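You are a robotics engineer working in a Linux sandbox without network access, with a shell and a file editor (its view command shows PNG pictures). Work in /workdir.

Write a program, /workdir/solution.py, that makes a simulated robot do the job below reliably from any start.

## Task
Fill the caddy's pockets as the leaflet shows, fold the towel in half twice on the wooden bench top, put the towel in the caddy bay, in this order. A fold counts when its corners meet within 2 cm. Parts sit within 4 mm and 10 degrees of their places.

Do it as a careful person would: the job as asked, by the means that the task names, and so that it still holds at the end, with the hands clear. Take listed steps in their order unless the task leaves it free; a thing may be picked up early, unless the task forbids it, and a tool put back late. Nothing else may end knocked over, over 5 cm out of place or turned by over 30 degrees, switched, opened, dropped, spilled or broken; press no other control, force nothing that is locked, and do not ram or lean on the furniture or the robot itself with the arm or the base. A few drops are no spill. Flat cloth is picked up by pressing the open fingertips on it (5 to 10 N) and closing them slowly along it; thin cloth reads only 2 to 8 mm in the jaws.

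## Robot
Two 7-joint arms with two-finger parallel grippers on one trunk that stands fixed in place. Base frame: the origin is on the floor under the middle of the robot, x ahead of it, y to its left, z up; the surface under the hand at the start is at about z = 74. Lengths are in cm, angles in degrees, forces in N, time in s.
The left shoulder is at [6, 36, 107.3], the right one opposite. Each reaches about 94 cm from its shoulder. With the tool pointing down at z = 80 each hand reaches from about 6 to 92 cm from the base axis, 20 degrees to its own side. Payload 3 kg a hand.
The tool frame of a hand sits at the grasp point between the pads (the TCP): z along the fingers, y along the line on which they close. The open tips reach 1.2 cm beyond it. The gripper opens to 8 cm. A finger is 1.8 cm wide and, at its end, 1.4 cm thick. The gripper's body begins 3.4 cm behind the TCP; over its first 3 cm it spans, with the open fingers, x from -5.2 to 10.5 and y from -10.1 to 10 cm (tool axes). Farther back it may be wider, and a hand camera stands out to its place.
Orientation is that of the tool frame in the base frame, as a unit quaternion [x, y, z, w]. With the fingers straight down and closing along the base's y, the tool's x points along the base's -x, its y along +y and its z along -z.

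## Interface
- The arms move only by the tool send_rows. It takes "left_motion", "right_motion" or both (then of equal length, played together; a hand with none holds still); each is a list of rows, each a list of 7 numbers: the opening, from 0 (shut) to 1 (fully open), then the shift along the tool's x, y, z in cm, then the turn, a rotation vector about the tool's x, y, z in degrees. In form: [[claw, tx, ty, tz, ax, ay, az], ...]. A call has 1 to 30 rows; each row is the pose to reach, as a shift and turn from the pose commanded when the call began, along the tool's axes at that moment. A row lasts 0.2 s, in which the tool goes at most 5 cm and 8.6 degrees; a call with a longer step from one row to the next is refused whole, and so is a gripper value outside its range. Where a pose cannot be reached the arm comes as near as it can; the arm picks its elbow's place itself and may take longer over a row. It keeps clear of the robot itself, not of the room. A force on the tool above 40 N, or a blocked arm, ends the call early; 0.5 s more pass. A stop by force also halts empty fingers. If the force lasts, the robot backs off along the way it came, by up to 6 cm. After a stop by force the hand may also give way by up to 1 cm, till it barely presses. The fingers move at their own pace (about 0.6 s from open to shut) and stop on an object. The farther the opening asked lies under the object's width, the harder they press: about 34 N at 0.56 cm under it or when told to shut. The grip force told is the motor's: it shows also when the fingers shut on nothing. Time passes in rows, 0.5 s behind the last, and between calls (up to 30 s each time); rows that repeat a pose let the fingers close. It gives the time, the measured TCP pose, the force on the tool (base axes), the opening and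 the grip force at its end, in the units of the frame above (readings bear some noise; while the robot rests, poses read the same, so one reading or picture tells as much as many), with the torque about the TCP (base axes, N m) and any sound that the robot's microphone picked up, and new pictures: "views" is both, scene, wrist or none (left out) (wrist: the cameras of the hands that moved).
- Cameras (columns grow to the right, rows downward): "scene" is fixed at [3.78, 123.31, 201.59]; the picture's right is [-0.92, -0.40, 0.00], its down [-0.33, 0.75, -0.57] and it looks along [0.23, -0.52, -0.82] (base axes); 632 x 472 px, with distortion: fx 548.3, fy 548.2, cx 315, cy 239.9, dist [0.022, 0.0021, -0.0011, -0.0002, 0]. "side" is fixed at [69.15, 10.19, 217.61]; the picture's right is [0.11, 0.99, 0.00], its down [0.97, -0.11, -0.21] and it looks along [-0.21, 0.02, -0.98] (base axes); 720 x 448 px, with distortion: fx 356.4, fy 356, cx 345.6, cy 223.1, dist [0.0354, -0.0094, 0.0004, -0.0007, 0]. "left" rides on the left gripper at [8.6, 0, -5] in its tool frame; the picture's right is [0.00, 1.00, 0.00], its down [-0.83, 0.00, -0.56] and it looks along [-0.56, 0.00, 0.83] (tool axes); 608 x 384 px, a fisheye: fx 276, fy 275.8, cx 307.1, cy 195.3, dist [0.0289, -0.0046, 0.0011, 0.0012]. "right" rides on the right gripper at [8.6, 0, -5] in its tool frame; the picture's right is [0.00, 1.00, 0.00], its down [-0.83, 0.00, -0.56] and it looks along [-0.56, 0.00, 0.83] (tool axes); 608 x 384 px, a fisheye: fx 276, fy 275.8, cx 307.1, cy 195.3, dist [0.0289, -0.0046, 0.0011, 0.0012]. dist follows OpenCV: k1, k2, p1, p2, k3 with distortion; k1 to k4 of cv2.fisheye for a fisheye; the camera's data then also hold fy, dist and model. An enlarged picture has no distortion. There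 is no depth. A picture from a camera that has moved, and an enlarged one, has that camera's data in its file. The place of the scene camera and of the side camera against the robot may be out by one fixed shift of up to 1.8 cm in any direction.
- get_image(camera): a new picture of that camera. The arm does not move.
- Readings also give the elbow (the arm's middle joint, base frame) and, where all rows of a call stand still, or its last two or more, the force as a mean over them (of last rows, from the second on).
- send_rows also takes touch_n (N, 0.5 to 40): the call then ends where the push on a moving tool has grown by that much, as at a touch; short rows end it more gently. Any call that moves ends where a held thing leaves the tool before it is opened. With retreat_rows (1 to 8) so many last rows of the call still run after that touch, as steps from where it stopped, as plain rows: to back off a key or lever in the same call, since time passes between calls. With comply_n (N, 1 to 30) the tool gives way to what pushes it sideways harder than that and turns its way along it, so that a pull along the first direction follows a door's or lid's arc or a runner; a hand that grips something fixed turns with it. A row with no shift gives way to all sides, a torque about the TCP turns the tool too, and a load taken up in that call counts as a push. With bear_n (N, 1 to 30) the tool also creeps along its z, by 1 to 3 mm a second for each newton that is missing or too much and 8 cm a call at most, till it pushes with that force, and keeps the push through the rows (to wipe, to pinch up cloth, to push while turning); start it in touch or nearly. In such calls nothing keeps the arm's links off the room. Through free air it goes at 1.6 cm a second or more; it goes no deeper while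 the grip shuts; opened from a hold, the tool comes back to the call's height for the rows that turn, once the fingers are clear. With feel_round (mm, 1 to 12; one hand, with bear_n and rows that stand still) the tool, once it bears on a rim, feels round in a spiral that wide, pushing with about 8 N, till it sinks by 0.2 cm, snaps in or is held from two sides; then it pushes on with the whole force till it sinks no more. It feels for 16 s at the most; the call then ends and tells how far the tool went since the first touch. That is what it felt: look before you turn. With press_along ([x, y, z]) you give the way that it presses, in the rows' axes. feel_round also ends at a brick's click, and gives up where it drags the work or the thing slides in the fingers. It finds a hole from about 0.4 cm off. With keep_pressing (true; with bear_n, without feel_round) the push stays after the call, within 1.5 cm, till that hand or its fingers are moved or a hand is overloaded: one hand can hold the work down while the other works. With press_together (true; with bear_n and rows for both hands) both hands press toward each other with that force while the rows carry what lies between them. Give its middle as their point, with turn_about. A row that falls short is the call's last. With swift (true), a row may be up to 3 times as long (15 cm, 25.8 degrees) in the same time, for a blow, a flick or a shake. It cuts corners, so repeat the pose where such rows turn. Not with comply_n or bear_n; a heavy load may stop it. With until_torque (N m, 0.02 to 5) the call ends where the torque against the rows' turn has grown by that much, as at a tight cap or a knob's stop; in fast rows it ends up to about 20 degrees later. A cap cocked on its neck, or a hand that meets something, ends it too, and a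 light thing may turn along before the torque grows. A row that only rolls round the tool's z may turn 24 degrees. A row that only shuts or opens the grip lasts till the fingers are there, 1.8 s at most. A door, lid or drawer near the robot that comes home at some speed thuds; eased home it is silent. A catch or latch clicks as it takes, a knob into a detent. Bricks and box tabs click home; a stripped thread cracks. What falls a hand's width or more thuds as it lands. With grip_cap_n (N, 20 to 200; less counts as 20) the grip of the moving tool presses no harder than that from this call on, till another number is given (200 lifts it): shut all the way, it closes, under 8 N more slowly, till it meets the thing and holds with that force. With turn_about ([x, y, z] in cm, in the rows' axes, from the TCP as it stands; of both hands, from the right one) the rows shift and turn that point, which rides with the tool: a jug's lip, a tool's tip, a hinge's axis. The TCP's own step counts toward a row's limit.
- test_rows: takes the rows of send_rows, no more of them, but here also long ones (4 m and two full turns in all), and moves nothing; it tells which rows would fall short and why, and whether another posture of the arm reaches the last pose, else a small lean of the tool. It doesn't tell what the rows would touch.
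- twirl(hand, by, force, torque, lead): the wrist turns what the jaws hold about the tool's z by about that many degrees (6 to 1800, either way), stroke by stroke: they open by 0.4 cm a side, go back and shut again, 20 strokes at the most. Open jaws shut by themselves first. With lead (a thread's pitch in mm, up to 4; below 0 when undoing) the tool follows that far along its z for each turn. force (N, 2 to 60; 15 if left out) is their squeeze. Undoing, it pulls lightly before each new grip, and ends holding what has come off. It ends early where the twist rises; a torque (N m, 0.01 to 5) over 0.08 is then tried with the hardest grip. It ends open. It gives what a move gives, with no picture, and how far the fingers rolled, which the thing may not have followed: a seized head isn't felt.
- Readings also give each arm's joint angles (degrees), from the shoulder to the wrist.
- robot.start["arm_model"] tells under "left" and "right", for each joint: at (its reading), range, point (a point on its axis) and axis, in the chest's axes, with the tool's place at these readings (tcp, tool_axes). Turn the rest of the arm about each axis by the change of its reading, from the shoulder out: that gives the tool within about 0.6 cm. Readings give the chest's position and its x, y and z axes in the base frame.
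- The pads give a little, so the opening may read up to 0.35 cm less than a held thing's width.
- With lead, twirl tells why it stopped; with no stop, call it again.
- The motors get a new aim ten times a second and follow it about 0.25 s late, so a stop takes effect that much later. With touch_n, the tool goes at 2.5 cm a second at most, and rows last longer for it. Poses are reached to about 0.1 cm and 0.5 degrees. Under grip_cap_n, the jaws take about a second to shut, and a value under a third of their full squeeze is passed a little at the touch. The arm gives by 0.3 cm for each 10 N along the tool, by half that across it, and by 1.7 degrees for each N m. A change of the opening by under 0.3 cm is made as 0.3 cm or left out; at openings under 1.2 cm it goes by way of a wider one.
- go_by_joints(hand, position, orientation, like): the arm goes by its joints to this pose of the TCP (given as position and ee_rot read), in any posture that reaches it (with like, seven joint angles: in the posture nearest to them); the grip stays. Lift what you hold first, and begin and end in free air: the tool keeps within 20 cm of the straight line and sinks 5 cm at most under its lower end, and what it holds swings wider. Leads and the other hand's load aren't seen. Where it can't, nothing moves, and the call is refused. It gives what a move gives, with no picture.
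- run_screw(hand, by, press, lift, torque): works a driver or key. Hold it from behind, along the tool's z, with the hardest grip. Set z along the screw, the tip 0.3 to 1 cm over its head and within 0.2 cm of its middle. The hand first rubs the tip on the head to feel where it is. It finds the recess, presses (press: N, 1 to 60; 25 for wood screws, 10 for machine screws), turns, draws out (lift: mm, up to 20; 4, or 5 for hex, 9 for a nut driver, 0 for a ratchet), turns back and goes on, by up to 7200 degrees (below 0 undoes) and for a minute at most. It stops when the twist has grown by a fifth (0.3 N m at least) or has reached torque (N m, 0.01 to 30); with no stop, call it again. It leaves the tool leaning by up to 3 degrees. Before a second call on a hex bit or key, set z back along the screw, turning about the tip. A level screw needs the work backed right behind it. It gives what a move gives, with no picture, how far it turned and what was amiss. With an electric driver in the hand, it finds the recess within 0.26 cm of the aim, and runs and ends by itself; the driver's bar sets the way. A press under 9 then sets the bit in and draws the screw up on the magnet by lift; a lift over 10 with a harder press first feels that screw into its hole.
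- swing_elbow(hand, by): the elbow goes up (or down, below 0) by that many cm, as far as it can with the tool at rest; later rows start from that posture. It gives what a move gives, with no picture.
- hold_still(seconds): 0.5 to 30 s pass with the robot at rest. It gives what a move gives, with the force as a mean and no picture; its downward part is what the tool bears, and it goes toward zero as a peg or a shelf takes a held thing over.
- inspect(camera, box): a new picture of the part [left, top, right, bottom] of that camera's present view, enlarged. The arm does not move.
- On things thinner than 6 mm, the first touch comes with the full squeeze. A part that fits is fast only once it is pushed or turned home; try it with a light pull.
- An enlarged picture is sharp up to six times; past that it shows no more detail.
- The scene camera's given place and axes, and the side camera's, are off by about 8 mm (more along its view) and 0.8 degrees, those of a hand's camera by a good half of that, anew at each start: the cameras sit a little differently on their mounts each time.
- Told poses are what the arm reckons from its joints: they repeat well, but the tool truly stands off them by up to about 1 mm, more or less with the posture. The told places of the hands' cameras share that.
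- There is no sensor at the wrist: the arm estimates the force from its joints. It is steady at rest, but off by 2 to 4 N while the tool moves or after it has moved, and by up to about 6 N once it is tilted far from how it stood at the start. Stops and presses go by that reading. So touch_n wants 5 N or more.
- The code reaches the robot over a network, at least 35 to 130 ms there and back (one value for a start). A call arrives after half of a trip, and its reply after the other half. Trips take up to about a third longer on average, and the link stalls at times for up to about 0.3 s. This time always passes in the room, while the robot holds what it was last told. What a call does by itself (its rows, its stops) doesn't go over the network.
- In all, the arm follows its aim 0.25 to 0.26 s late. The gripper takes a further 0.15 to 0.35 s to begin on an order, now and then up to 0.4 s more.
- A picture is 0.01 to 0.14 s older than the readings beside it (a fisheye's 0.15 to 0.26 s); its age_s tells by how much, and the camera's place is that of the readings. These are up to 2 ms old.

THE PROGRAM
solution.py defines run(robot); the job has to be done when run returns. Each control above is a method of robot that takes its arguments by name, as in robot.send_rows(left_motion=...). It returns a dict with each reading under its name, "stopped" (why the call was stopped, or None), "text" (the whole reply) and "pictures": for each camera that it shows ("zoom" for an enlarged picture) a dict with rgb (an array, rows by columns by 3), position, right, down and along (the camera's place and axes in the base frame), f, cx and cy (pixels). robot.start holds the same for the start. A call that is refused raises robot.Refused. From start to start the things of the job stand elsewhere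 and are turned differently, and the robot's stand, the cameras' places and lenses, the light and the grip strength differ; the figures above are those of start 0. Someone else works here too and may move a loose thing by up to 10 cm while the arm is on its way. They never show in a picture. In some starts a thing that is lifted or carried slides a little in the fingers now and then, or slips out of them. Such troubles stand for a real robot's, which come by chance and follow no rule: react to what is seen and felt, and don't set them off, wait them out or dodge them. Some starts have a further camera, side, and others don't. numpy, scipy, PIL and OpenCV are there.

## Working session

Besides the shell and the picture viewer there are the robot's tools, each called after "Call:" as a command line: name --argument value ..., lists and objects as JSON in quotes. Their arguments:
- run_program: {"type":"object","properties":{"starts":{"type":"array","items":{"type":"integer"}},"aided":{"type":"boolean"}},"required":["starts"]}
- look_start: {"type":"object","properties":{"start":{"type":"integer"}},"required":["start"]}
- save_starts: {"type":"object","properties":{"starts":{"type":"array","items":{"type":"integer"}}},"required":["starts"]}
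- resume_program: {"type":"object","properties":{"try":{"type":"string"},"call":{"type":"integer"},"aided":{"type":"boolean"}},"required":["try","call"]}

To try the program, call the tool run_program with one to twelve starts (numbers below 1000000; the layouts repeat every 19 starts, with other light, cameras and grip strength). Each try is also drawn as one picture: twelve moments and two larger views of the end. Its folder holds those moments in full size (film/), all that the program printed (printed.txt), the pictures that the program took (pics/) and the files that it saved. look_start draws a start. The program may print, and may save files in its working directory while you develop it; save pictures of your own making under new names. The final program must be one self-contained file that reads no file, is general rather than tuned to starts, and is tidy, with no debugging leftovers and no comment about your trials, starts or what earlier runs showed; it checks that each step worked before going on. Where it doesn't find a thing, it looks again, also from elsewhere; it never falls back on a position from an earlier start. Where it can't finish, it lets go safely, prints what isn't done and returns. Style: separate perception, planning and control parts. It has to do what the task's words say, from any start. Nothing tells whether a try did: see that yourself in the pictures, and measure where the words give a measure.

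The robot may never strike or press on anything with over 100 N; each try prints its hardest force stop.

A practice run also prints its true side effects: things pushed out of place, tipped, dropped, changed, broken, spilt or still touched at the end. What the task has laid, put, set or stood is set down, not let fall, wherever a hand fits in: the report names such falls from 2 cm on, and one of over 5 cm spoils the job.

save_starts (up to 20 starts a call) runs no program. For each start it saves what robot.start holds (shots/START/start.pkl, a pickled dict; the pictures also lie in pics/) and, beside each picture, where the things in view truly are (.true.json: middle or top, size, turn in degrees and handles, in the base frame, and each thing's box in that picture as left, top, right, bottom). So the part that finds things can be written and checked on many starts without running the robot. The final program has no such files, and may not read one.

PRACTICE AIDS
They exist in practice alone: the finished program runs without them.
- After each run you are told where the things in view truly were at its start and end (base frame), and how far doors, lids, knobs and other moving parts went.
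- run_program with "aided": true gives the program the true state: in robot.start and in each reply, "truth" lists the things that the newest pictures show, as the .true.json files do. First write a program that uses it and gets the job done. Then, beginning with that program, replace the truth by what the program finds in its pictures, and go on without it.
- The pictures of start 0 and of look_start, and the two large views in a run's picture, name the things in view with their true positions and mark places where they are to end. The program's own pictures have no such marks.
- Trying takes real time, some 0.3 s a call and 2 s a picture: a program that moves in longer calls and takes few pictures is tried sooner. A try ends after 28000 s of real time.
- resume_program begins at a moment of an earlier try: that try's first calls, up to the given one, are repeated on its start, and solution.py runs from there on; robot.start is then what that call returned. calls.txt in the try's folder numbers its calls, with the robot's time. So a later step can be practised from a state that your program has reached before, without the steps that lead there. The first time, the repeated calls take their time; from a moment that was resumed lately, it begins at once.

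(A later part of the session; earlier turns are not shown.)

```bash
cd /workdir; sed -n 1,330p src/h_towel.py
```

```text
# ======================================================================================
# Control: looking at the towel and handling it
# ======================================================================================

class Cloth:
    """The hands' ways with the towel. Places are told from the bench's near edge and the caddy's left wall."""

    def __init__(self, arms, scene):
        self.arms, self.scene, self.sweeper = arms, scene, {}
        self.relief = self.wall = None
        self.edges = []         # the bench's edge, as each view showed it

    # ---- looking

    @property
    def edge(self):
        return np.median(self.edges)

    def view_from(self, target, yaw, slant, distance):
        self.arms.go('left', self.raised('left', 18), viewpoint('left', target, yaw, slant, distance), opening=OPEN)
        return self.arms.look('left')

    def prepare(self):
        """Calibrate the left camera on the caddy, and map what stands around the towel."""
        arms, scene, views = self.arms, self.scene, []
        arms.go('right', self.raised('right', 22), PARKING['right'])
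        for spot, *angles in (((0, 38, 0), 0, 20, 42), ((0, 6, 0), 20, 20, 38), ((0, 2, 2), -70, 35, 32),
                              ((2, 2, 2), -170, 12, 32), ((0, 45, 0), -110, 20, 40)):
            views.append(self.view_from(scene.caddy(spot), *angles))
            if len(views) == 1:
                balance_colours(views[0])
        scene.move_caddy(calibrate(views[:4], scene.caddy, scene.parts, inertia=60))
        scene.leaflet = find_leaflet(views, scene.caddy) or scene.leaflet
        map_benches(views, scene)
        towel = ndimage.binary_dilation(sum(find_towel([view], scene.caddy).mask for view in views[::4]), iterations=12)
        scene.clutter &= sample(np.float32(towel), cells_at(GROUND)) < 0.5
        self.note_caddy(scene.caddy)
        self.edges = find_bench_edge(views, self.wall + 5, self.wall + 45)
        if not self.edges:
            raise Stuck("the bench's edge was not found")
        LOG('prepared', np.round(self.edges, 1), scene.caddy, arms.mounts['left'].error, 'leaflet', scene.leaflet, 'wall', self.wall)  # DEV

    def note_caddy(self, pose):
        self.scene.move_caddy(pose)
        self.relief = Relief(self.scene, clutter_height=4.2)
        self.wall = pose(np.array([(-15.3, 14.2, 0), (15.3, 14.2, 0)]))[:, 1].max()

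    def check_caddy(self):
        """Look whether the caddy is still where it was."""
        view = self.view_from(self.scene.caddy((0, 2, 0)), 0, 20, 38)
        caddy, share = refit_caddy([view], self.scene.caddy, self.scene.parts)
        if share < 0.3:
            caddy, share = refit_caddy([view], spot_caddy(view) or caddy, self.scene.parts, WIDE_SEARCH)
        LOG('caddy', caddy.p - self.scene.caddy.p, round(share, 2))  # DEV
        if share >= 0.3:
            self.note_caddy(caddy)

    def see(self, hand, height=0.0):
        view = self.arms.look(hand)
        outline = find_towel([view], self.scene.caddy, height)
        SHOW(self.arms, view, outline)  # DEV
        return outline

    def survey(self, y=22, yaws=(0, -90), height=0.0):
        """The towel's outline as the left camera shows it from some sides."""
        if self.arms.reply['time_s'] > getattr(self, 'cap', 1e9): raise Stuck('time cap')  # DEV
        views = [self.view_from(self.spot(16.5, y, 0), yaw, 18, 42) for yaw in yaws]
        self.edges += find_bench_edge(views, self.wall + 5, self.wall + 45)
        outline = find_towel(views, self.scene.caddy, height)
        SHOW(self.arms, views[0], outline)  # DEV
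        return outline

    def find(self):
        """The towel's outline, wherever it lies on the bench or in the bay."""
        for y in (22, -10, 50, -35):
            outline = self.survey(y)
            if outline.area > 60:
                return outline
        raise Stuck('the towel was not found')

    # ---- handling

    def spot(self, x, y, height):
        return vec(self.edge + x, self.wall + y, TABLE + height)

    def holds(self, *hands):
        return all(self.arms.openings[hand] == 0 and 0.06 < self.arms.width(hand) < 2.0 for hand in hands)

    def moved(self, hand, shift):
        """A hand's pose after a shift, as upright as may be."""
        pose = self.arms.pose(hand)
        return cloth_pose(hand, pose.p + shift, yaw_and_lean(hand, pose)[0])

    def raised(self, hand, height):
        pose = self.arms.pose(hand)
        return self.moved(hand, Z * (TABLE + height - pose.p[2])) if pose.p[2] < TABLE + height else pose

    def lead(self, *stations, **options):
        """Lead the hands through stations, each a pose per hand. Tells whether they got there and still hold the cloth."""
        hands = stations[0]
        return (self.arms.follow({hand: [Step(station[hand]) for station in stations] for hand in hands}, **options)
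                and self.holds(*hands))

    def carry(self, hand, *poses, **options):
        return self.lead(*[{hand: pose} for pose in poses], **options)

    def stretch(self, point, span, step, most):
        """Move the left hand away from the right one, at a point, till the cloth pulls. Returns their distance, or 0."""
        slack = self.arms.force('right')
        tr = []  # DEV
        while span < most and (self.arms.force('right') - slack)[1] < 2.5:
            span += step
            if not (self.carry('left', abreast(point, span)['left']) and self.holds('right')):
                return 0.0
            tr.append((round(float(span), 1), round(float((self.arms.force('right') - slack)[1]), 1)))  # DEV
        LOG('stretched', tr[-3:], len(tr), self.arms.width('left'), self.arms.width('right'))  # DEV
        return span - 0.8 * step

    def hover(self, pinch):
        """Bring open jaws over their place, by way of a safe height."""
        above = cloth_pose(pinch.hand, pinch.point(lift=14), pinch.yaw)
        return self.arms.follow({pinch.hand: [Step(self.raised(pinch.hand, 14)), Step(above, pinch.opening)]})

    def sweep(self, *pinches, press=7):
        """Press the finger tips down and close them along the cloth. Tells whether each hand has got it."""
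        arms = self.arms
        self.sweeper.update({p.hand: np.sign(p.turn[:, 1] @ p.way) for p in pinches})
        if not (arms.follow({p.hand: [Step(p.pose(lift=5), p.opening), Step(p.pose(lift=1.4))] for p in pinches}, speed=3)
                and arms.follow({p.hand: [Step(p.pose())] for p in pinches}, speed=0.6)):
            return False
        if not arms.follow({p.hand: [Step(rows=3), Step(p.pose(closed=1), 0.0, rows=10), Step()] for p in pinches}, bear_n=press):
            arms.follow({p.hand: [Step(opening=0.0), Step(rows=2)] for p in pinches})
        LOG('sweep', *[f'{p.hand} {p.edge[:2]} yaw {p.yaw:.0f} lean {angle_between(p.turn[:, 2], -Z):.0f} w{arms.width(p.hand)}' for p in pinches])  # DEV
        return self.holds(*[p.hand for p in pinches])

    def release(self, *hands, toward=None):
        """Open the jaws with one finger standing still, and lift the hands off.

        The cloth falls flat toward the other finger: the one that swept it in, or that on a given side.
        """
        paths = {}
        for hand in hands:
            way = unit(self.arms.pose(hand).R[:, 1] * (1, 1, 0))
            way = way * (self.sweeper.get(hand, 1) if toward is None else np.sign(way @ toward))
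            way = way * (self.arms.openings[hand] == 0)
            paths[hand] = [Step(self.moved(hand, 2.5 * way), 5.0, rows=4), Step(rows=2), Step(self.moved(hand, 3 * way + 9 * Z))]
        if not self.arms.follow(paths, speed=2.2):
            self.arms.follow({hand: [Step(opening=5.0), Step(self.raised(hand, 10))] for hand in hands}, speed=2.2)

    def slide(self, start, goal):
        """Press the left hand's open finger tips on the cloth and slide it. Both places are given by a point and a yaw."""
        arms = self.arms

        def on(place, height):
            return cloth_pose('left', at_height(place[0], TIP + height), place[1])

        if (arms.follow({'left': [Step(self.raised('left', 14)), Step(on(start, 10), 7.0), Step(on(start, 2))]})
                and arms.go('left', on(start, 0.5), speed=0.6) and arms.follow({'left': [Step(rows=4)]}, bear_n=6)):
            arms.follow({'left': [Step(on(goal, arms.pose('left').p[2] - TABLE - TIP)), Step()]}, speed=1.0, spin=4, bear_n=6)
        arms.go('left', self.raised('left', 10), speed=2)

    def withdraw(self, hand):
        """Take an empty hand out of the way; where it is hemmed in, by its joints."""
        aside = cloth_pose(hand, self.spot(10, 52 if hand == 'left' else -46, 28))
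        if self.arms.go(hand, self.raised(hand, 16), aside) and not self.arms.is_wound_up(hand):
            return
        LOG('by joints', hand, self.arms.reply[f'{hand}_joint angles'])  # DEV
        inward = unit((SHOULDERS[hand] - self.arms.pose(hand).p) * (1, 1, 0))
        self.arms.go(hand, self.arms.pose(hand).shifted(4 * inward + 6 * Z), self.moved(hand, 4 * inward + 16 * Z))
        if not (self.arms.go_by_joints(hand, aside) or self.arms.go(hand, aside)):
            raise Stuck(f'the {hand} arm is blocked')

    def put_down(self):
        """End with empty hands, the right one out of the way. What they still hold is trailed onto the bench."""
        arms = self.arms
        holder = next((hand for hand in HANDS if self.holds(hand)), None)
        if holder and arms.pose(holder).p[0] < self.edge + 8:
            arms.follow({hand: [Step(self.moved(hand, 8 * X + 6 * Z))] for hand in HANDS if self.holds(hand)}, speed=3)
        other = 'left' if holder == 'right' else 'right'
        for hand in HANDS:
            if hand != holder and arms.openings[hand] == 0:
                self.release(hand)
        self.withdraw(other)
        if holder:
            LOG('put down', holder)  # DEV
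            path = ((15, 10, 44), (20, 35, 4)) if holder == 'left' else ((14, 8, 40), (10, 8, 5))
            arms.go(holder, self.raised(holder, 14), *[cloth_pose(holder, self.spot(*point)) for point in path], speed=3)
            self.release(holder)
        if holder == 'right':
            self.withdraw('right')
        LOG('joints', *[arms.reply[f'{hand}_joint angles'][:4] for hand in HANDS])  # DEV
        if arms.is_wound_up('left'):
            self.withdraw('left')


# ======================================================================================
# The job, second step: the towel is spread out
# ======================================================================================

# The path of the hands that lay the towel down: distance from the bench's near edge, height and roll.
LAYING_PATH = ((7.5, 30, 0), (-1.5, 27, 12), (-1.5, 15, 12), (11.5, 7, 0), (27.5, 2, 0))


class Spreading:
    """Hangs the towel from two corners and draws it onto the bench, until these share a long edge."""

    def __init__(self, cloth):
        self.cloth, self.arms, self.missed = cloth, cloth.arms, []

    def misses(self, corner):
        return sum(np.linalg.norm(corner.tip - spot) < 3 for spot in self.missed)

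    def doubt(self, corner):
        """How unpromising a corner is to pinch, with the misses so far."""
        return corner.doubt + 0.8 * self.misses(corner)

    def take(self, hand, corners):
        """Pinch and lift the first of some corners that the hand can get at. Tells whether it holds."""
        cloth = self.cloth
        for corner in corners:
            step = 0.6 if self.misses(corner) % 2 else 0.2
            pinch = corner_pinch(hand, corner, cloth.relief, step)
            if pinch and cloth.hover(pinch):
                closer = cloth.see(hand).nearest(corner.tip, 2.5)
                pinch = closer and corner_pinch(hand, closer, cloth.relief, step) or pinch
                if cloth.sweep(pinch) and cloth.carry(hand, cloth.raised(hand, 7), speed=2):
                    return True
                self.missed.append(corner.tip)
                cloth.release(hand)
                return False
        return False

    def take_top_layer(self, outline):
        """Gather a ridge inside the outline with the left hand, and lift it. Tells whether it holds."""
        cloth = self.cloth
        points = (at_height(point, cloth.scene.height_under([point]) - TABLE + 0.4) for point in outline.inner_points())
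        pinches = (ridge_pinch('left', point, way, -45) for point in points for way in (X, Y))
        pinch = next((pinch for pinch in pinches if pinch.fits(cloth.relief)), None)
        if pinch and cloth.hover(pinch):
            if cloth.sweep(pinch, press=5) and cloth.carry('left', cloth.raised('left', 7), speed=2):
                return True
            cloth.release('left')
        return False

    def locate_tip(self, hand, holder, swing):
        """Let the towel hang from one hand before the other one's camera. Returns where its lowest tip is, or None."""
        arms, cloth = self.arms, self.cloth
        top = cloth.spot(14, min(-4, 20 - cloth.wall), TIP_HEIGHT + 42)
        lookout = sideways(hand, at_height(top, TIP_HEIGHT + 5), -62, 20)
        lookout = lookout.shifted(-20 * unit(lookout.R[:, 2] * (1, 1, 0)))

        def look(aside):
            arms.follow({hand: [Step(lookout @ Pose(aside * Y), OPEN), Step(rows=2)]})
            view = arms.look(hand)
            TIPSHOW(arms, view, spot_tips(view, top))  # DEV
            return view

        if not cloth.carry(holder, cloth.raised(holder, 54), sideways(holder, top, -55, swing), speed=3.5):
            return None
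        arms.go(hand, cloth_pose(hand, lookout.p + 8 * X), opening=OPEN)     # from a stretched arm, the shoulder doesn't wind up
        lowest = min([spot[2] for spot in spot_tips(look(0), top)], default=0)
        top = top - Z * max(lowest - TABLE - TIP_HEIGHT, 0)
        if not cloth.carry(holder, sideways(holder, top, -55, swing), speed=2):
            return None
        return find_tip([look(aside) for aside in (0, 9, -9)], top)

    def take_tip(self, hand, tip):
        """Clamp a hanging tip from below. Tells whether the hand holds it."""
        arms, pose = self.arms, sideways(hand, tip, -100, 20)
        if arms.go(hand, pose @ Pose((4, 0, -10))) and arms.go(hand, pose @ Pose((4, 0, 0)), pose, speed=2):
            arms.follow({hand: [Step(opening=0.0, rows=5), Step(rows=2)]})
        TIPSHOW(arms, arms.look(hand), [tip])  # DEV
        LOG('took', hand, arms.width(hand), 'length %.1f' % max(np.linalg.norm(tip - arms.pose(h).p) for h in HANDS), min((np.round(pose.inv()(c), 1).tolist() for c in TOWEL(arms)), key=np.linalg.norm) if TOWEL(arms) is not None else '')  # DEV
        if self.cloth.holds(hand):
            return True
        arms.follow({hand: [Step(opening=OPEN, rows=2), Step(pose @ Pose((4, 0, 0))), Step(pose @ Pose((4, 0, -12)))]}, speed=3)
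        return False

    def hang_by_diagonal(self):
        """Pass the towel from hand to hand by its lowest tip, until they hold opposite corners. Tells whether they do."""
        arms, cloth = self.arms, self.cloth
        holder, hand = HANDS
        for attempt in range(5):
            tip = self.locate_tip(hand, holder, -30 * (attempt % 2))
            if not cloth.holds(holder):
                return False
            if tip is None or not self.take_tip(hand, tip):
                continue
            length = np.linalg.norm(tip - arms.pose(holder).p)
            point = at_height(tip, 54)
            if not cloth.lead({'right': sideways('right', point, -45), 'left': sideways('left', point + 0.8 * length * Y, -45)}, speed=3):
                return False
            if length > 38 or hand == 'left' or attempt > 2:
                return True
            arms.follow({holder: [Step(opening=OPEN, rows=3), Step(rows=2), Step(arms.pose(holder) @ Pose(-12 * Z))]})
            holder, hand = hand, holder
        return False

    def lay(self):
        """Stretch the towel and draw it over the near edge onto the bench. Returns how far the hands are apart, or 0.

        By its diagonal, the towel is laid with its right tip over the bay.
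        """
        arms, cloth, start = self.arms, self.cloth, self.cloth.spot(8.5, 0, 34)
        span = np.clip(np.linalg.norm(arms.pose('left').p - arms.pose('right').p) - 2, 23, 42)
        if not cloth.lead({hand: cloth.raised(hand, 12) for hand in HANDS}, abreast(start, span), speed=4):
            return 0.0
        span = cloth.stretch(start, span, 1.2, 45)
        if span < 28:
            return 0.0
        y = 38 - span if span > DIAGONAL else 22 - span / 2
        *in_the_air, touching, end = (abreast(cloth.spot(x, y, height), span, roll) for x, height, roll in LAYING_PATH)
        end = {hand: pose.shifted(Z * max(cloth.relief.lift_needed(pose(hand_points(0))) - 0.4, 3 * (pose.p[1] < cloth.wall)))
               for hand, pose in end.items()}
        cloth.lead(*in_the_air, speed=3.5)
        return span * (cloth.holds(*HANDS) and cloth.lead(touching, end, speed=2.5))

    def change_to_long_edge(self):
        """From the laid diagonal, move the left hand to the corner that shares a long edge with the right hand's.

        Tells whether it holds that corner; it doesn't try while that half of the towel lies underneath.
        """
        cloth = self.cloth
        cloth.release('left', toward=X)
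        outline = cloth.survey(22, yaws=(-90,))
        partners = sorted((corner for corner in outline.corners if leads_to(outline, corner, self.arms.pose('right').p)), key=self.doubt)
        LOG('choice', partners)  # DEV
        return any(self.take('left', partners) for _ in range(2))
```

```bash
cd /workdir; sed -n 330,600p src/h_towel.py
```

```text
        return any(self.take('left', partners) for _ in range(2))

    def lay_out(self):
        """Lay the towel out from both hands. If they hold its diagonal, go on with a long edge."""
        span = self.lay()
        if span > DIAGONAL:
            span = self.change_to_long_edge() and self.lay()
        if span:
            self.cloth.release(*HANDS, toward=X)
        elif not self.cloth.holds('left'):
            self.cloth.release('right', toward=X)

    def takeable(self, edge):
        return all(self.misses(corner) < 2 and corner_pinch(hand, corner, self.cloth.relief)
                   for hand, corner in zip(HANDS, (edge.left, edge.right)))

    def draw_nearer(self, edge):
        """Slide the flat towel's right end toward the right arm, until its near edge lies along the bench's."""
        def place(corner, along):
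            return corner + 6 * along + 8 * np.cross(along, Z), heading(along) - 180

        goal = self.cloth.spot(-0.2, min(edge.right.tip[1] - self.cloth.wall, 2.5), 0)
        LOG('DRAW', edge.right, edge.left)  # DEV
        self.cloth.slide(place(edge.right.tip, edge.along), place(goal, Y))

    def run(self, lay_again=False):
        """Spread the towel out and return the pinches for its first fold."""
        cloth, lays, draws = self.cloth, 0, 0
        for count in range(1, 26):
            outline = cloth.find()
            edge = None if lay_again else flat_edge(outline)
            pinches = edge and edge.midline_pinches(cloth.relief)
            if pinches:
                return pinches
            draws = draws + 1 if edge and draws < 2 else 0
            if draws:
                self.draw_nearer(edge)
                continue
            edge = next(filter(self.takeable, long_edges(outline)), None)
            LOG('round', self.arms.reply['time_s'], edge and (edge.left, edge.right), len(long_edges(outline)))  # DEV
            lays = lays + 1 if edge and lays < 3 and not is_folded(outline) else 0
            if lays:
                if self.take('right', [edge.right]) and self.take('left', [edge.left]):
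                    self.lay_out()
                elif cloth.holds('right'):
                    cloth.release('right')
            else:
                corners = [] if is_folded(outline) or count % 5 == 0 else sorted(outline.corners, key=self.doubt)
                if (self.take('left', corners) or self.take_top_layer(outline)) and self.hang_by_diagonal():
                    self.missed = []
                    self.lay_out()
            cloth.put_down()
            lay_again = False
        raise Stuck('the towel could not be spread out')


# ======================================================================================
# The job, last steps: the towel is folded twice and laid in the bay
# ======================================================================================

class Folding:
    """Each fold is made by lifting the towel along the fold's line and drawing it over the bench's near edge."""

    def __init__(self, cloth):
        self.cloth, self.arms = cloth, cloth.arms

    def measure(self, y, near, height):
        outline = self.cloth.survey(y, height=height)
        sheet = Sheet(outline, near) if outline.area > 100 else None
        REL(self.arms, f'{sheet} area {outline.area:.0f}')  # DEV
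        return sheet

    def fold_lengthwise(self, pinches):
        """Make the first fold with both hands. Tells whether the towel was laid down."""
        arms, cloth = self.arms, self.cloth
        if not (all(cloth.hover(pinch) for pinch in pinches) and cloth.sweep(*pinches)):
            cloth.release(*HANDS)
            return False
        span = np.linalg.norm(arms.pose('left').p - arms.pose('right').p)
        y = 21.5 - span / 2

        def at(x, height):
            return abreast(cloth.spot(x, y, height), span)

        if not cloth.lead({hand: cloth.raised(hand, 8) for hand in HANDS}, at(10, 18), speed=3):
            return False
        cloth.lead(at(-2.5, 18), at(-3, 7), speed=2.5)
        if not (cloth.holds(*HANDS) and cloth.lead(at(1.5, 3.5), at(13.5, 3.2), at(17.5, 2.2), speed=2)):
            return False
        cloth.release(*HANDS, toward=X)
        return True

    def fold_across(self, strip):
        """Make the second fold with the left hand. Tells whether the towel was laid down.

        A first pinch on the crease raises both layers into a tent, whose faces the jaws then clamp nearer the middle.
        """
        arms, cloth = self.arms, self.cloth
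        crease = strip.outline.closest_point(strip.spot(0, 1))
        crease = strip.middle + strip.across * ((crease - strip.middle) @ strip.across)
        pinch = ridge_pinch('left', crease - 0.1 * strip.across, -strip.along, 0)
        if not (pinch.fits(cloth.relief) and cloth.hover(pinch) and cloth.sweep(pinch)
                and cloth.carry('left', cloth.raised('left', 5.5), speed=1.0)):
            cloth.release('left')
            return False

        def astride(height):
            return cloth_pose('left', at_height(crease - 4.4 * strip.across, height), pinch.yaw)

        arms.follow({'left': [Step(opening=OPEN, rows=5), Step()]})
        arms.go('left', cloth.raised('left', 7), astride(7), astride(TIP + 0.4), speed=1.2)
        arms.follow({'left': [Step(opening=0.0, rows=8), Step()]})
        LOG('clamped', arms.width('left'))  # DEV

        def over(x, height, yaw=-90, roll=0):
            return cloth_pose('left', cloth.spot(x, 31, height), yaw, roll=roll)

        if not (cloth.holds('left')
                and cloth.carry('left', cloth.raised('left', 21), over(6.5, 21, -45), over(-2.5, 21), speed=2, spin=5)
                and cloth.carry('left', over(-2.5, 13), over(7.5, 5), over(16.5, 3.3, roll=22), over(21.5, 2.4, roll=22), speed=2)):
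            return False
        cloth.release('left', toward=X)
        return True

    def flatten(self, packet, side):
        """Press down the packet's corners, which lie at its spot(side, side). Returns how far they still stand up."""
        arms, cloth = self.arms, self.cloth
        corner, outward = packet.spot(side, side), side * unit(packet.along + packet.across)
        top = cloth.scene.height_under([corner]) - TABLE + 0.5

        def at(inside, height):
            return cloth_pose('left', at_height(corner - inside * outward, TIP + top + height), -45)

        if cloth.relief.clearance(at(0.7, 0)(hand_points(0))) > 0.2:
            if (arms.go('left', cloth.raised('left', 14), at(4, 10), at(4, 2.5), opening=0.0)
                    and arms.go('left', at(3.5, 1.1), at(0.7, 0.6), speed=0.8)):
                arms.follow({'left': [Step(rows=16)]}, bear_n=7)
            arms.follow({'left': [Step(cloth.raised('left', 6)), Step(cloth.raised('left', 14), OPEN)]}, speed=2)
        view = cloth.view_from(corner, heading(outward), 56, 27)
        REL(self.arms, f'pressed {rise_at(corner, view, cloth.scene.caddy, top):.2f}')  # DEV
        return rise_at(corner, view, cloth.scene.caddy, top)

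    def jut_out(self, packet):
        """Slide the packet till its open end juts out over the bench's near edge. Returns it as it then lies, or None."""
        cloth, length = self.cloth, packet.size[0]

        def place(spine, along):
            return spine - 7.5 * along, heading(along) + 90

        for _ in range(3):
            start, goal = packet.spot(1, 0), cloth.spot(length - OVERHANG, 34.5, 0)
            cloth.slide(place(start, packet.along), place(goal + 0.4 * unit(goal - start), X))
            packet = self.measure(30, X, 0.5)
            LOG('jut', packet and round(cloth.edge + length - packet.spot(1, 0)[0], 2), round(cloth.edge, 2))  # DEV
            if not packet or (abs(cloth.edge + length - OVERHANG - packet.spot(1, 0)[0]) < 0.5 and abs(heading(packet.along)) < 5):
                return packet
        return None

    def scoop(self, y):
        """Pass one finger under what juts out from the bench at y, and clamp it by its faces. Tells whether the hand holds it."""
        arms, cloth = self.arms, self.cloth

        def at(x, height, opening=OPEN, **lean):
            return scoop_pose(vec(cloth.edge + x, y, TABLE + height), opening, **lean)

        way_in = [cloth_pose('left', vec(cloth.edge + 14, y, TABLE + 18), 90), at(9.5, 14, tilt=0, pitch=25), at(1.5, 8, pitch=25), at(-3.7, 2)]
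        under = arms.go('left', cloth.raised('left', 18), *way_in, opening=OPEN, speed=3, spin=6)
        under = under and arms.go('left', at(-3.7, -1.3), at(-0.6, -3.6), speed=1.2)
        if under and arms.follow({'left': [Step(at(-0.6, -2.4, 7.0), 7.0, rows=3), Step(at(-0.9, -0.5, 4.0), 4.0, rows=5), Step(),
                                           Step(at(-0.4, 0.5, 0.4), 0.0, rows=7), Step(rows=2)]}) and cloth.holds('left'):
            LOG('scooped', arms.width('left'), arms.reply['left_joint angles'])  # DEV
            hang = cloth_pose('left', vec(cloth.edge + 12, y, TABLE + 24), 90, SCOOP_PITCH)
            arms.look('left'); REL(arms, 'clamp')  # DEV
            return cloth.carry('left', at(-0.2, 4, 0.4, pitch=20), at(4, 10, 0.4, pitch=25), at(12, 22, 0.4, tilt=0, pitch=25), hang, speed=2, spin=5)
        arms.set_jaws('left', OPEN)
        arms.go('left', *[pose for pose in way_in[::-1] if pose.p[2] > arms.pose('left').p[2]], speed=2, spin=6)
        return False

    def stow(self, packet):
        """Lift the packet by its open end and draw it over the caddy's near wall into the bay. Tells whether it was laid there."""
        cloth, caddy = self.cloth, self.cloth.scene.caddy
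        packet = self.jut_out(packet)
        if not (packet and self.scoop(packet.spot(-0.8, -SCOOP_ASIDE)[1])):
            return False
        cloth.arms.look('left'); REL(cloth.arms, 'hang')  # DEV

        def over(x, height, roll=0):
            return cloth_pose('left', caddy((x, 4.5 - SCOOP_ASIDE * PACKET[1] / 2, height)), heading(caddy.R[:, 0]) - 90, SCOOP_PITCH, roll)

        if not (cloth.carry('left', over(-12, 24), over(-19, 24), speed=2.5, spin=6)
                and not (cloth.arms.look('left') and REL(cloth.arms, 'turned'))  # DEV
                and cloth.carry('left', over(-19, 16), over(-9, 9.5), over(3, 6.5, 12), over(5.5, 3.2, 12), speed=2)):
            return False
        cloth.arms.look('left'); REL(cloth.arms, 'down')  # DEV
        cloth.release('left', toward=X)
        return True


class TowelWork:
    """Folds the towel and lays it in the bay. What turns out untidy is spread out and done again, with less strictness."""

    def __init__(self, cloth):
        self.cloth, self.spreading, self.folding = cloth, Spreading(cloth), Folding(cloth)
        self.leniency = 1.0

    def neat_strip(self):
        """The towel, if it lies neatly folded once; else None."""
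        strip = self.folding.measure(22, Y, 0.15)
        return strip if strip and is_neat_strip(strip, self.leniency) else None

    def is_neat(self, packet, notch):
        return packet is not None and packet.is_like(PACKET, 0.7 * self.leniency, notch * self.leniency)

    def lies_low(self, packet, side):
        return self.folding.flatten(packet, side) < 0.85 * self.leniency ** 2

    def fold_once(self):
        """Returns the strip that the first fold makes of the towel, or None."""
        for misses in range(3):
            pinches = self.spreading.run(lay_again=misses == 2)
            LOG('SPREAD', self.cloth.arms.reply['time_s']); NAME(self.cloth.arms); pinches = HOOK('flat', self, pinches) or pinches  # DEV
            laid = self.folding.fold_lengthwise(pinches)
            self.cloth.put_down()
            if laid:
                return self.neat_strip()
        return None

    def fold_again(self, strip):
        """Returns the packet that the second fold makes of a strip, or None."""
        for _ in range(3):
            laid = self.folding.fold_across(strip)
            self.cloth.put_down()
            if laid:
                packet = self.folding.measure(30, X, 0.5)
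                HOOK('bench', self, packet)  # DEV
                return packet if self.is_neat(packet, 1.3) and self.lies_low(packet, -1) else None
            strip = self.neat_strip()
            if not strip:
                break
        return None

    def stow(self, packet):
        """Tells whether a packet was laid in the bay and is still neat."""
        for _ in range(3):
            self.cloth.check_caddy()
            laid = self.folding.stow(packet)
            self.cloth.put_down()
            if laid:
                self.cloth.check_caddy()
                packet = self.folding.measure(-10, X, 1.1)
                HOOK('bay', self, packet)  # DEV
                return self.is_neat(packet, 1.4) and lies_in_bay(packet, self.cloth.scene.caddy) and self.lies_low(packet, 1)
            packet = self.folding.measure(30, X, 0.5)
            if not self.is_neat(packet, 1.4):
                break
        return False

    def run(self):
        """Tells whether the towel lies folded in the bay in the end."""
        for self.leniency in (1.0, 1.0, 1.1, 1.2, 1.4, 1.7):
            strip = self.fold_once()
            packet = strip and self.fold_again(strip)
            if packet and self.stow(packet):
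                return True
            LOG('REDO')  # DEV
            self.cloth.check_caddy()
        return False
```

```bash
cd /workdir; cat src/e_towel.py
```

```text
# ======================================================================================
# Planning: poses and pinches for the towel
# ======================================================================================

TOWEL_LONG, TOWEL_SHORT = 39.2, 27.3
STRIP, PACKET = (39.3, 13.7), (19.8, 13.7)      # the towel's size when folded once and twice
BAY_MIDDLE, BAY_SIZE = (0.0, 4.0), (29.8, 19.6)     # in the caddy's frame
HOLD_YAW = {'left': -90.0, 'right': 90.0}       # jaws closing along x, cameras on the outer sides
WRIST_BACK, WRIST_ASIDE = 20.7, 8.8             # the wrist's middle, from the TCP
DIAGONAL = 40.5                                 # hands farther apart than this hold opposite corners
TIP_HEIGHT = 30.0                               # where the hanging towel's lowest tip is taken
RIDGE = 4.8                                     # the opening from which a ridge is gathered
SCOOP_TILT, SCOOP_PITCH = 45.0, 16.0            # how the tool leans to take the towel from the bench's edge
OVERHANG = 2.4                                  # how far the towel juts out for that
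SCOOP_ASIDE = 0.33                              # it is taken this share of the way from its middle to its corners


def at_height(point, height):
    return vec(*point[:2], TABLE + height)


def in_reach(hand, pose):
    x, y, z = pose.inv()(SHOULDERS[hand]) + WRIST_BACK * Z
    return 21.0 < np.hypot(np.hypot(x, y) - WRIST_ASIDE, z) < 71.0


def least_lean(hand, R, points, axis, most):
    """A tool's orientation, leaned about an axis by as little as brings some points within reach; or None."""
    turns = (turn(axis, angle) @ R for angle in sorted(range(-most, most + 1), key=abs))
    return next((R for R in turns if all(in_reach(hand, Pose(point, R)) for point in points)), None)


def cloth_pose(hand, point, yaw=None, pitch=0.0, roll=0.0):
    """A downward tool at a point. It leans, and then stays back, as far as the arm's reach demands."""
    upright = turn(Y, roll) @ tool_turn(HOLD_YAW[hand] if yaw is None else yaw, pitch)
    for near in point - np.arange(0, 20, 0.5)[:, None] * X:
        R = least_lean(hand, upright, [near], np.cross(Z, near - SHOULDERS[hand]), 38)
        if R is not None:
            return Pose(near, R)
    return Pose(point, upright)


def abreast(point, span, roll=0.0):
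    """Poses of the hands side by side, the right one at a point. Close together, they lean away from each other."""
    pitch = -np.clip(2 * (34 - span), 0, 25)
    right = cloth_pose('right', point, pitch=pitch, roll=roll)
    return {'left': cloth_pose('left', right.p + span * Y, pitch=pitch, roll=roll), 'right': right}


def sideways(hand, point, pitch, swing=0.0):
    """A tool that points toward the other arm's side, swung so far toward the robot. At a pitch of -90 it is level."""
    return Pose(point, tool_turn(HOLD_YAW[hand] * (1 + swing / 90), pitch))


def scoop_pose(lower_tip, opening, tilt=SCOOP_TILT, pitch=SCOOP_PITCH):
    """The left tool tilted toward the robot, by its lower finger's tip. The arm needs the pitch to tilt it there."""
    R = turn(Y, -tilt) @ tool_turn(90, pitch)
    return Pose(lower_tip + opening / 2 * turn(Y, -tilt) @ X - (TIP + 0.2) * R[:, 2], R)


def yaw_along(way, near):
    """The yaw, nearest to a given one, at which the jaws close along a direction."""
    return near + wrap(heading(way) - 90 - near, 180)


@dataclass(eq=False)
class Pinch:
    """One finger pins the cloth, the other sweeps its edge in from outside and presses it against the first."""
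    hand: str
    edge: np.ndarray        # where the sweep meets the edge, at the height of what the cloth lies on
    way: np.ndarray         # from the pinning finger toward the sweeping one
    yaw: float
    depth: float = 4.8
    margin: float = 1.0
    step: float = 0.2       # the pinning finger stands this much higher than the other
    travel: float = 1.0     # the sweeping finger's share of the closing

    @property
    def opening(self):
        return self.depth + self.margin

    def point(self, closed=0.0, lift=0.0):
        """Where the TCP is when the jaws have closed by this share."""
        return self.edge + self.way * ((0.5 + closed * (0.5 - self.travel)) * self.opening - self.depth) + (TIP + 0.1 + lift) * Z

    def turn(self):
        """The tool's orientation, or None where the arm doesn't get there with both fingers down."""
        R = tool_turn(self.yaw)
        R = least_lean(self.hand, R, [self.point(0), self.point(1), self.point(0, 5)], R[:, 1], 22)
        return None if R is None else turn(np.cross(Z, self.way), np.degrees(self.step / (self.opening + 1))) @ R

    def pose(self, closed=0.0, lift=0.0):
        return Pose(self.point(closed, lift), self.turn)

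    def fits(self, relief):
        return (self.turn is not None and self.edge[0] > BENCH_EDGE + 1.5
                and relief.clearance(self.pose(lift=0.3)(hand_points(self.opening))) > 0.2)


def ridge_pinch(hand, point, way, yaw):
    """Both fingers stand on the cloth and close evenly, raising a ridge through a point."""
    return Pinch(hand, point, way, yaw_along(way, yaw), depth=RIDGE / 2, margin=RIDGE / 2, step=0.0, travel=0.5)


def corner_pinch(hand, corner, relief, step=0.2):
    """The best pinch of a corner that keeps clear of all else, or None."""
    inside, pinches = corner.tip - 1.7 * corner.outward, []
    for yaw in middle_yaw(hand, corner.tip) + np.arange(-135, 136, 10):
        way = turn(Z, yaw) @ Y
        way = way * np.sign(way @ corner.outward)
        pinch = Pinch(hand, inside + way * (way @ (corner.tip - inside)), way, yaw, step=step)
        askew = angle_between(way, corner.outward)
        if askew < 50 and pinch.fits(relief):
            pinches.append((askew / 45 + angle_between(pinch.turn[:, 2], -Z) / 10 + abs(yaw - HOLD_YAW[hand]) / 120, pinch))
    return min(pinches, key=lambda rated: rated[0])[1] if pinches else None


@dataclass(eq=False)
class Edge:
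    """A long edge of the towel, by its two corners."""
    outline: Outline
    left: Corner
    right: Corner

    @property
    def along(self):
        return unit(self.left.tip - self.right.tip)

    @property
    def is_flat(self):
        """Does the towel lie flat from this edge to beyond its midline, as its corners and sides tell?"""
        left, right = self.left, self.right
        return (abs(TOWEL_LONG - 0.1 - np.linalg.norm(left.tip - right.tip)) < 1.3 and max(left.doubt, right.doubt) < 0.8
                and min(left.straight[0], right.straight[1]) > 17 and angle_between(self.along, Y) < 30
                and angle_between(left.sides[1], -self.along) < 30 and self.outline.bulge(left, right) < 2.8)

    def midline_pinches(self, relief):
        """Pinches of both ends of the towel's long midline, or None."""
        inward, pinches = np.cross(self.along, Z), []
        for hand, corner, way in (('left', self.left, -self.along), ('right', self.right, self.along)):
            droop = 0.3 * max(BENCH_EDGE - corner.tip[0], 0)
            end = self.outline.closest_point(corner.tip + (TOWEL_SHORT / 2 - 0.05 - droop) * inward)
            choice = (ridge_pinch(hand, end + inset * way, -inward, HOLD_YAW[hand]) for inset in (1.6, 1.1, 2.4, 3.2))
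            pinches.append(next((pinch for pinch in choice if pinch.fits(relief)), None))
        return pinches if all(pinches) else None


def flat_edge(outline):
    """The near edge of the towel, if it lies flat; else None."""
    edges = (Edge(outline, *pair) for pair in itertools.permutations(outline.all_corners, 2))
    return next((edge for edge in edges if edge.is_flat and outline.area > 0.55 * TOWEL_LONG * TOWEL_SHORT), None)


def leads_to(outline, corner, point):
    """Does a long edge, with nothing lying on it, lead from a corner to a point?"""
    span = (point - corner.tip) * (1, 1, 0)
    way = outline.long_side(corner) if corner.doubt < 2.3 and 32 < np.linalg.norm(span) < 41.5 else None
    return way is not None and angle_between(way, span) < 17


def long_edges(outline):
    """The long edges by whose corners the towel would hang open, the most promising first."""
    edges = [Edge(outline, left, right) for left, right in itertools.permutations(outline.all_corners, 2)
             if left.tip[1] > right.tip[1] + 24 and right.tip[0] < BENCH_EDGE + 20
             and (leads_to(outline, left, right.tip) or leads_to(outline, right, left.tip))]
    return sorted(edges, key=lambda edge: edge.left.doubt + edge.right.doubt + (edge.left.tip[0] + edge.right.tip[0]) / 50)


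def is_folded(outline):
    """Does the towel lie in a neat rectangle, half its size or less?"""
    return outline.area < 0.55 * TOWEL_LONG * TOWEL_SHORT and Sheet(outline, X).notches.max() < 2.6


def is_neat_strip(sheet, leniency):
    """Do the two layers cover each other? The corners tell, also where the strip lies a little curved."""
    corners = [min(sheet.outline.all_corners, key=lambda corner: np.linalg.norm(corner.tip - spot), default=None)
               for spot in sheet.corners]
    if not all(corner and corner.doubt < 0.9 * leniency ** 2 for corner in corners):
        return False
    tips = np.array([corner.tip for corner in corners])
    excess = np.linalg.norm(tips - np.roll(tips, 1, 0), axis=1) - np.tile(STRIP, 2)
    return bool((excess < leniency * np.tile((1.1, 0.7), 2)).all() and excess.min() > -2.6 and sheet.notches.max() < 2.6)


def lies_in_bay(sheet, caddy):
    corners = caddy.inv()(sheet.corners)
    return bool((abs(corners[:, :2] - BAY_MIDDLE) < np.add(BAY_SIZE, 0.6) / 2).all())
```

```bash
cd /workdir; for d in runs/100_start66 runs/101_start85 runs/102_start1016 runs/102_start1035 runs/102_start1054 runs/103_start1073 runs/103_start1092; do echo == $d; grep -E "joints|other arm|SPREAD|RESULT|REDO|by joints" $d/log.txt | cut -c1-170 | head -30; done
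```

```text
== runs/100_start66
[627] SPREAD 215.8
[826] REDO
[1148]    SHORT [[1.12, 0.41]] [<[34.11 40.47 89.45] yaw -99.0 z [ 0.03  0.08 -1.  ]>] p_force: 0.1 | right_joint angles: [-101.9, -60.3, 163.4, 52.9, 16.0, 63.8, -17.6] 
== runs/101_start85
[1300] joints [-15.1, 37.6, -20.8, 101.3] [77.5, -26.1, -42.4, 146.4]
[1771] joints [-8.2, 40.5, -29.5, 99.8] [60.1, -21.1, -25.7, 146.5]
[2217] joints [-2.9, 42.0, -34.9, 100.3] [39.8, -19.6, -5.6, 147.6]
[2391] joints [94.0, -62.7, -114.8, 97.9] [32.6, -19.6, 1.4, 147.9]
[2404] SPREAD 864.0
[2572] joints [72.3, -72.1, -100.8, 115.2] [25.9, -19.3, 7.8, 147.2]
[2580] RESULT ['the towel does not lie neatly folded in the bay'] 929.7
== runs/102_start1016
[712] joints [-8.3, -15.3, -18.9, 137.1] [17.9, -19.9, 16.1, 146.6]
[926] joints [-18.0, 29.5, -18.6, 114.6] [9.6, -21.0, 24.1, 147.0]
[941] SPREAD 205.2
[1075] joints [0.8, 30.0, -39.2, 121.3] [7.3, -21.6, 26.6, 146.9]
[1087] REDO
[1596] joints [85.8, -64.6, -110.0, 103.9] [2.9, -22.7, 31.2, 147.2]
== runs/102_start1035
[771] joints [-16.6, -14.9, -10.7, 137.4] [11.8, -21.0, 21.7, 147.1]
[979] joints [-26.2, 29.0, -9.8, 114.0] [4.0, -22.5, 29.3, 147.4]
[1325] joints [-1.1, -15.8, -25.2, 136.7] [-8.6, -26.0, 41.5, 147.0]
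[1672] joints [-6.9, 35.8, -30.8, 108.6] [-9.7, -25.9, 42.2, 146.3]
[1784] joints [95.1, -50.5, -120.6, 99.9] [-16.0, -29.4, 48.6, 146.4]
[1786] by joints left [58.7, -36.8, -102.6, 109.1, -39.3, 67.0, -119.4]
== runs/102_start1054
[776] joints [-17.2, 31.1, -19.4, 112.1] [20.9, -20.0, 13.1, 147.0]
[1111] joints [12.7, -18.1, -38.4, 136.1] [5.1, -22.0, 28.4, 146.9]
[1511] joints [-0.8, 36.5, -37.2, 110.7] [-35.0, -45.1, 64.3, 144.4]
[1648] joints [90.5, -62.1, -114.1, 99.5] [-34.8, -45.7, 64.2, 144.2]
[1782] joints [76.0, -69.1, -102.3, 114.5] [-34.0, -44.3, 63.3, 144.3]
== runs/103_start1073
[1137]    SHORT [[18.4, 36.13]] [<[ 44.33  20.   146.  ] yaw -120.0 z [ 0.41  0.71 -0.57]>] t_joint angles: [163.6, -26.9, -92.1, 92.2, -16.1, 55.0, -20.4] | right_elbow:
[1401] by joints right [150.0, 39.6, -119.1, 144.8, 38.9, 63.2, -85.8]
[1408] joints [-4.8, -15.6, -22.3, 136.9] [68.9, -23.0, -34.0, 146.9]
[1549] joints [-11.7, 27.6, -24.8, 118.6] [54.3, -19.8, -19.6, 146.4]
[1799] joints [10.5, -17.9, -36.5, 136.5] [50.7, -19.9, -15.9, 147.4]
[2169] joints [91.7, -49.6, -122.6, 108.4] [35.3, -19.4, -1.0, 147.2]
[2172] by joints left [59.0, -36.5, -103.2, 108.5, -38.5, 67.2, -120.2]
[2714] joints [81.3, -76.8, -100.7, 104.1] [21.2, -19.7, 12.7, 147.6]
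[2999] joints [58.0, -56.7, -67.9, 131.8] [11.5, -20.9, 22.3, 147.5]
[3251] joints [60.7, -63.1, -67.5, 131.3] [-10.9, -26.1, 43.9, 146.3]
[3255] RESULT ['the towel does not lie neatly folded in the bay'] 1083.0
== runs/103_start1092
[1278] joints [11.0, -17.8, -36.8, 136.2] [-34.0, -42.9, 63.5, 144.0]
[1300]    SHORT [[11.45, 147.87]] [<[41.09 39.31 76.85] yaw 66.8 z [ 0.13  0.23 -0.97]>]  0.1 | right_joint angles: [-103.2, -81.2, 125.8, 25.4, 56.9, 78.4, -43.4] | righ
[1308] joints [11.0, -17.7, -36.7, 136.3] [-33.3, -42.9, 63.0, 144.1]
[1320] joints [11.0, -17.6, -36.5, 136.2] [-33.3, -42.8, 62.9, 144.2]
[1335] joints [10.7, -17.8, -36.4, 136.4] [-33.5, -42.7, 63.3, 144.1]
[1698] joints [8.0, -17.0, -34.0, 136.2] [-23.7, -33.6, 55.5, 145.4]
[1814]    682.0 stopped in row 10 (left hand): the arm was blocked (arm near the other arm); the commanded pose is now the mea l [28.97 70.59 91.29] F[-2.2 -4.2 -1.6] w0.
[1839] joints [-2.3, 29.6, -34.2, 118.3] [-28.2, -37.3, 59.3, 145.4]
[1849] SPREAD 698.6
[1909]    SHORT [[8.79, 0.39], [10.96, 0.26]] [<[27.51 71.64 81.  ] yaw 90.0 z [ 0.   -0.01 -1.  ]>, <[27.51 37.85 81.  ] yaw -90.0 z [ 0.    0.01 -1.  ]>] 19, -5.81, 119
[1918]    SHORT [[22.12, 0.27], [23.34, 21.18]] [<[48.01 71.64 76.2 ] yaw 90.0 z [ 0.   -0.01 -1.  ]>, <[48.01 37.85 76.2 ] yaw -88.2 z [ 0.18  0.32 -0.93]>] -25.3] | rig
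[1983] joints [6.4, 20.8, -42.8, 131.6] [-14.5, -27.6, 47.2, 145.9]
[2580] joints [87.2, -64.5, -110.7, 102.5] [-27.6, -37.0, 58.9, 145.3]
[2757] joints [81.1, -66.9, -106.1, 109.1] [-29.8, -38.4, 60.5, 144.6]
[2911] joints [73.7, -69.6, -100.5, 117.2] [-29.4, -38.4, 60.1, 145.1]
[3198] RESULT ['the towel does not lie neatly folded in the bay'] 1058.1
```

```bash
cd /workdir; ls runs | tail -14; for d in runs/103_*; do echo == $d; grep -E "^joints" $d/log.txt | cut -c1-70 | head -8; done
```

```text
102_start1035
102_start1054
103_start1065
103_start1066
103_start1071
103_start1073
103_start1074
103_start1075
103_start1076
103_start1078
103_start1079
103_start1080
103_start1081
103_start1092
== runs/103_start1065
== runs/103_start1066
== runs/103_start1071
== runs/103_start1073
== runs/103_start1074
== runs/103_start1075
== runs/103_start1076
== runs/103_start1078
== runs/103_start1079
== runs/103_start1080
== runs/103_start1081
== runs/103_start1092
```

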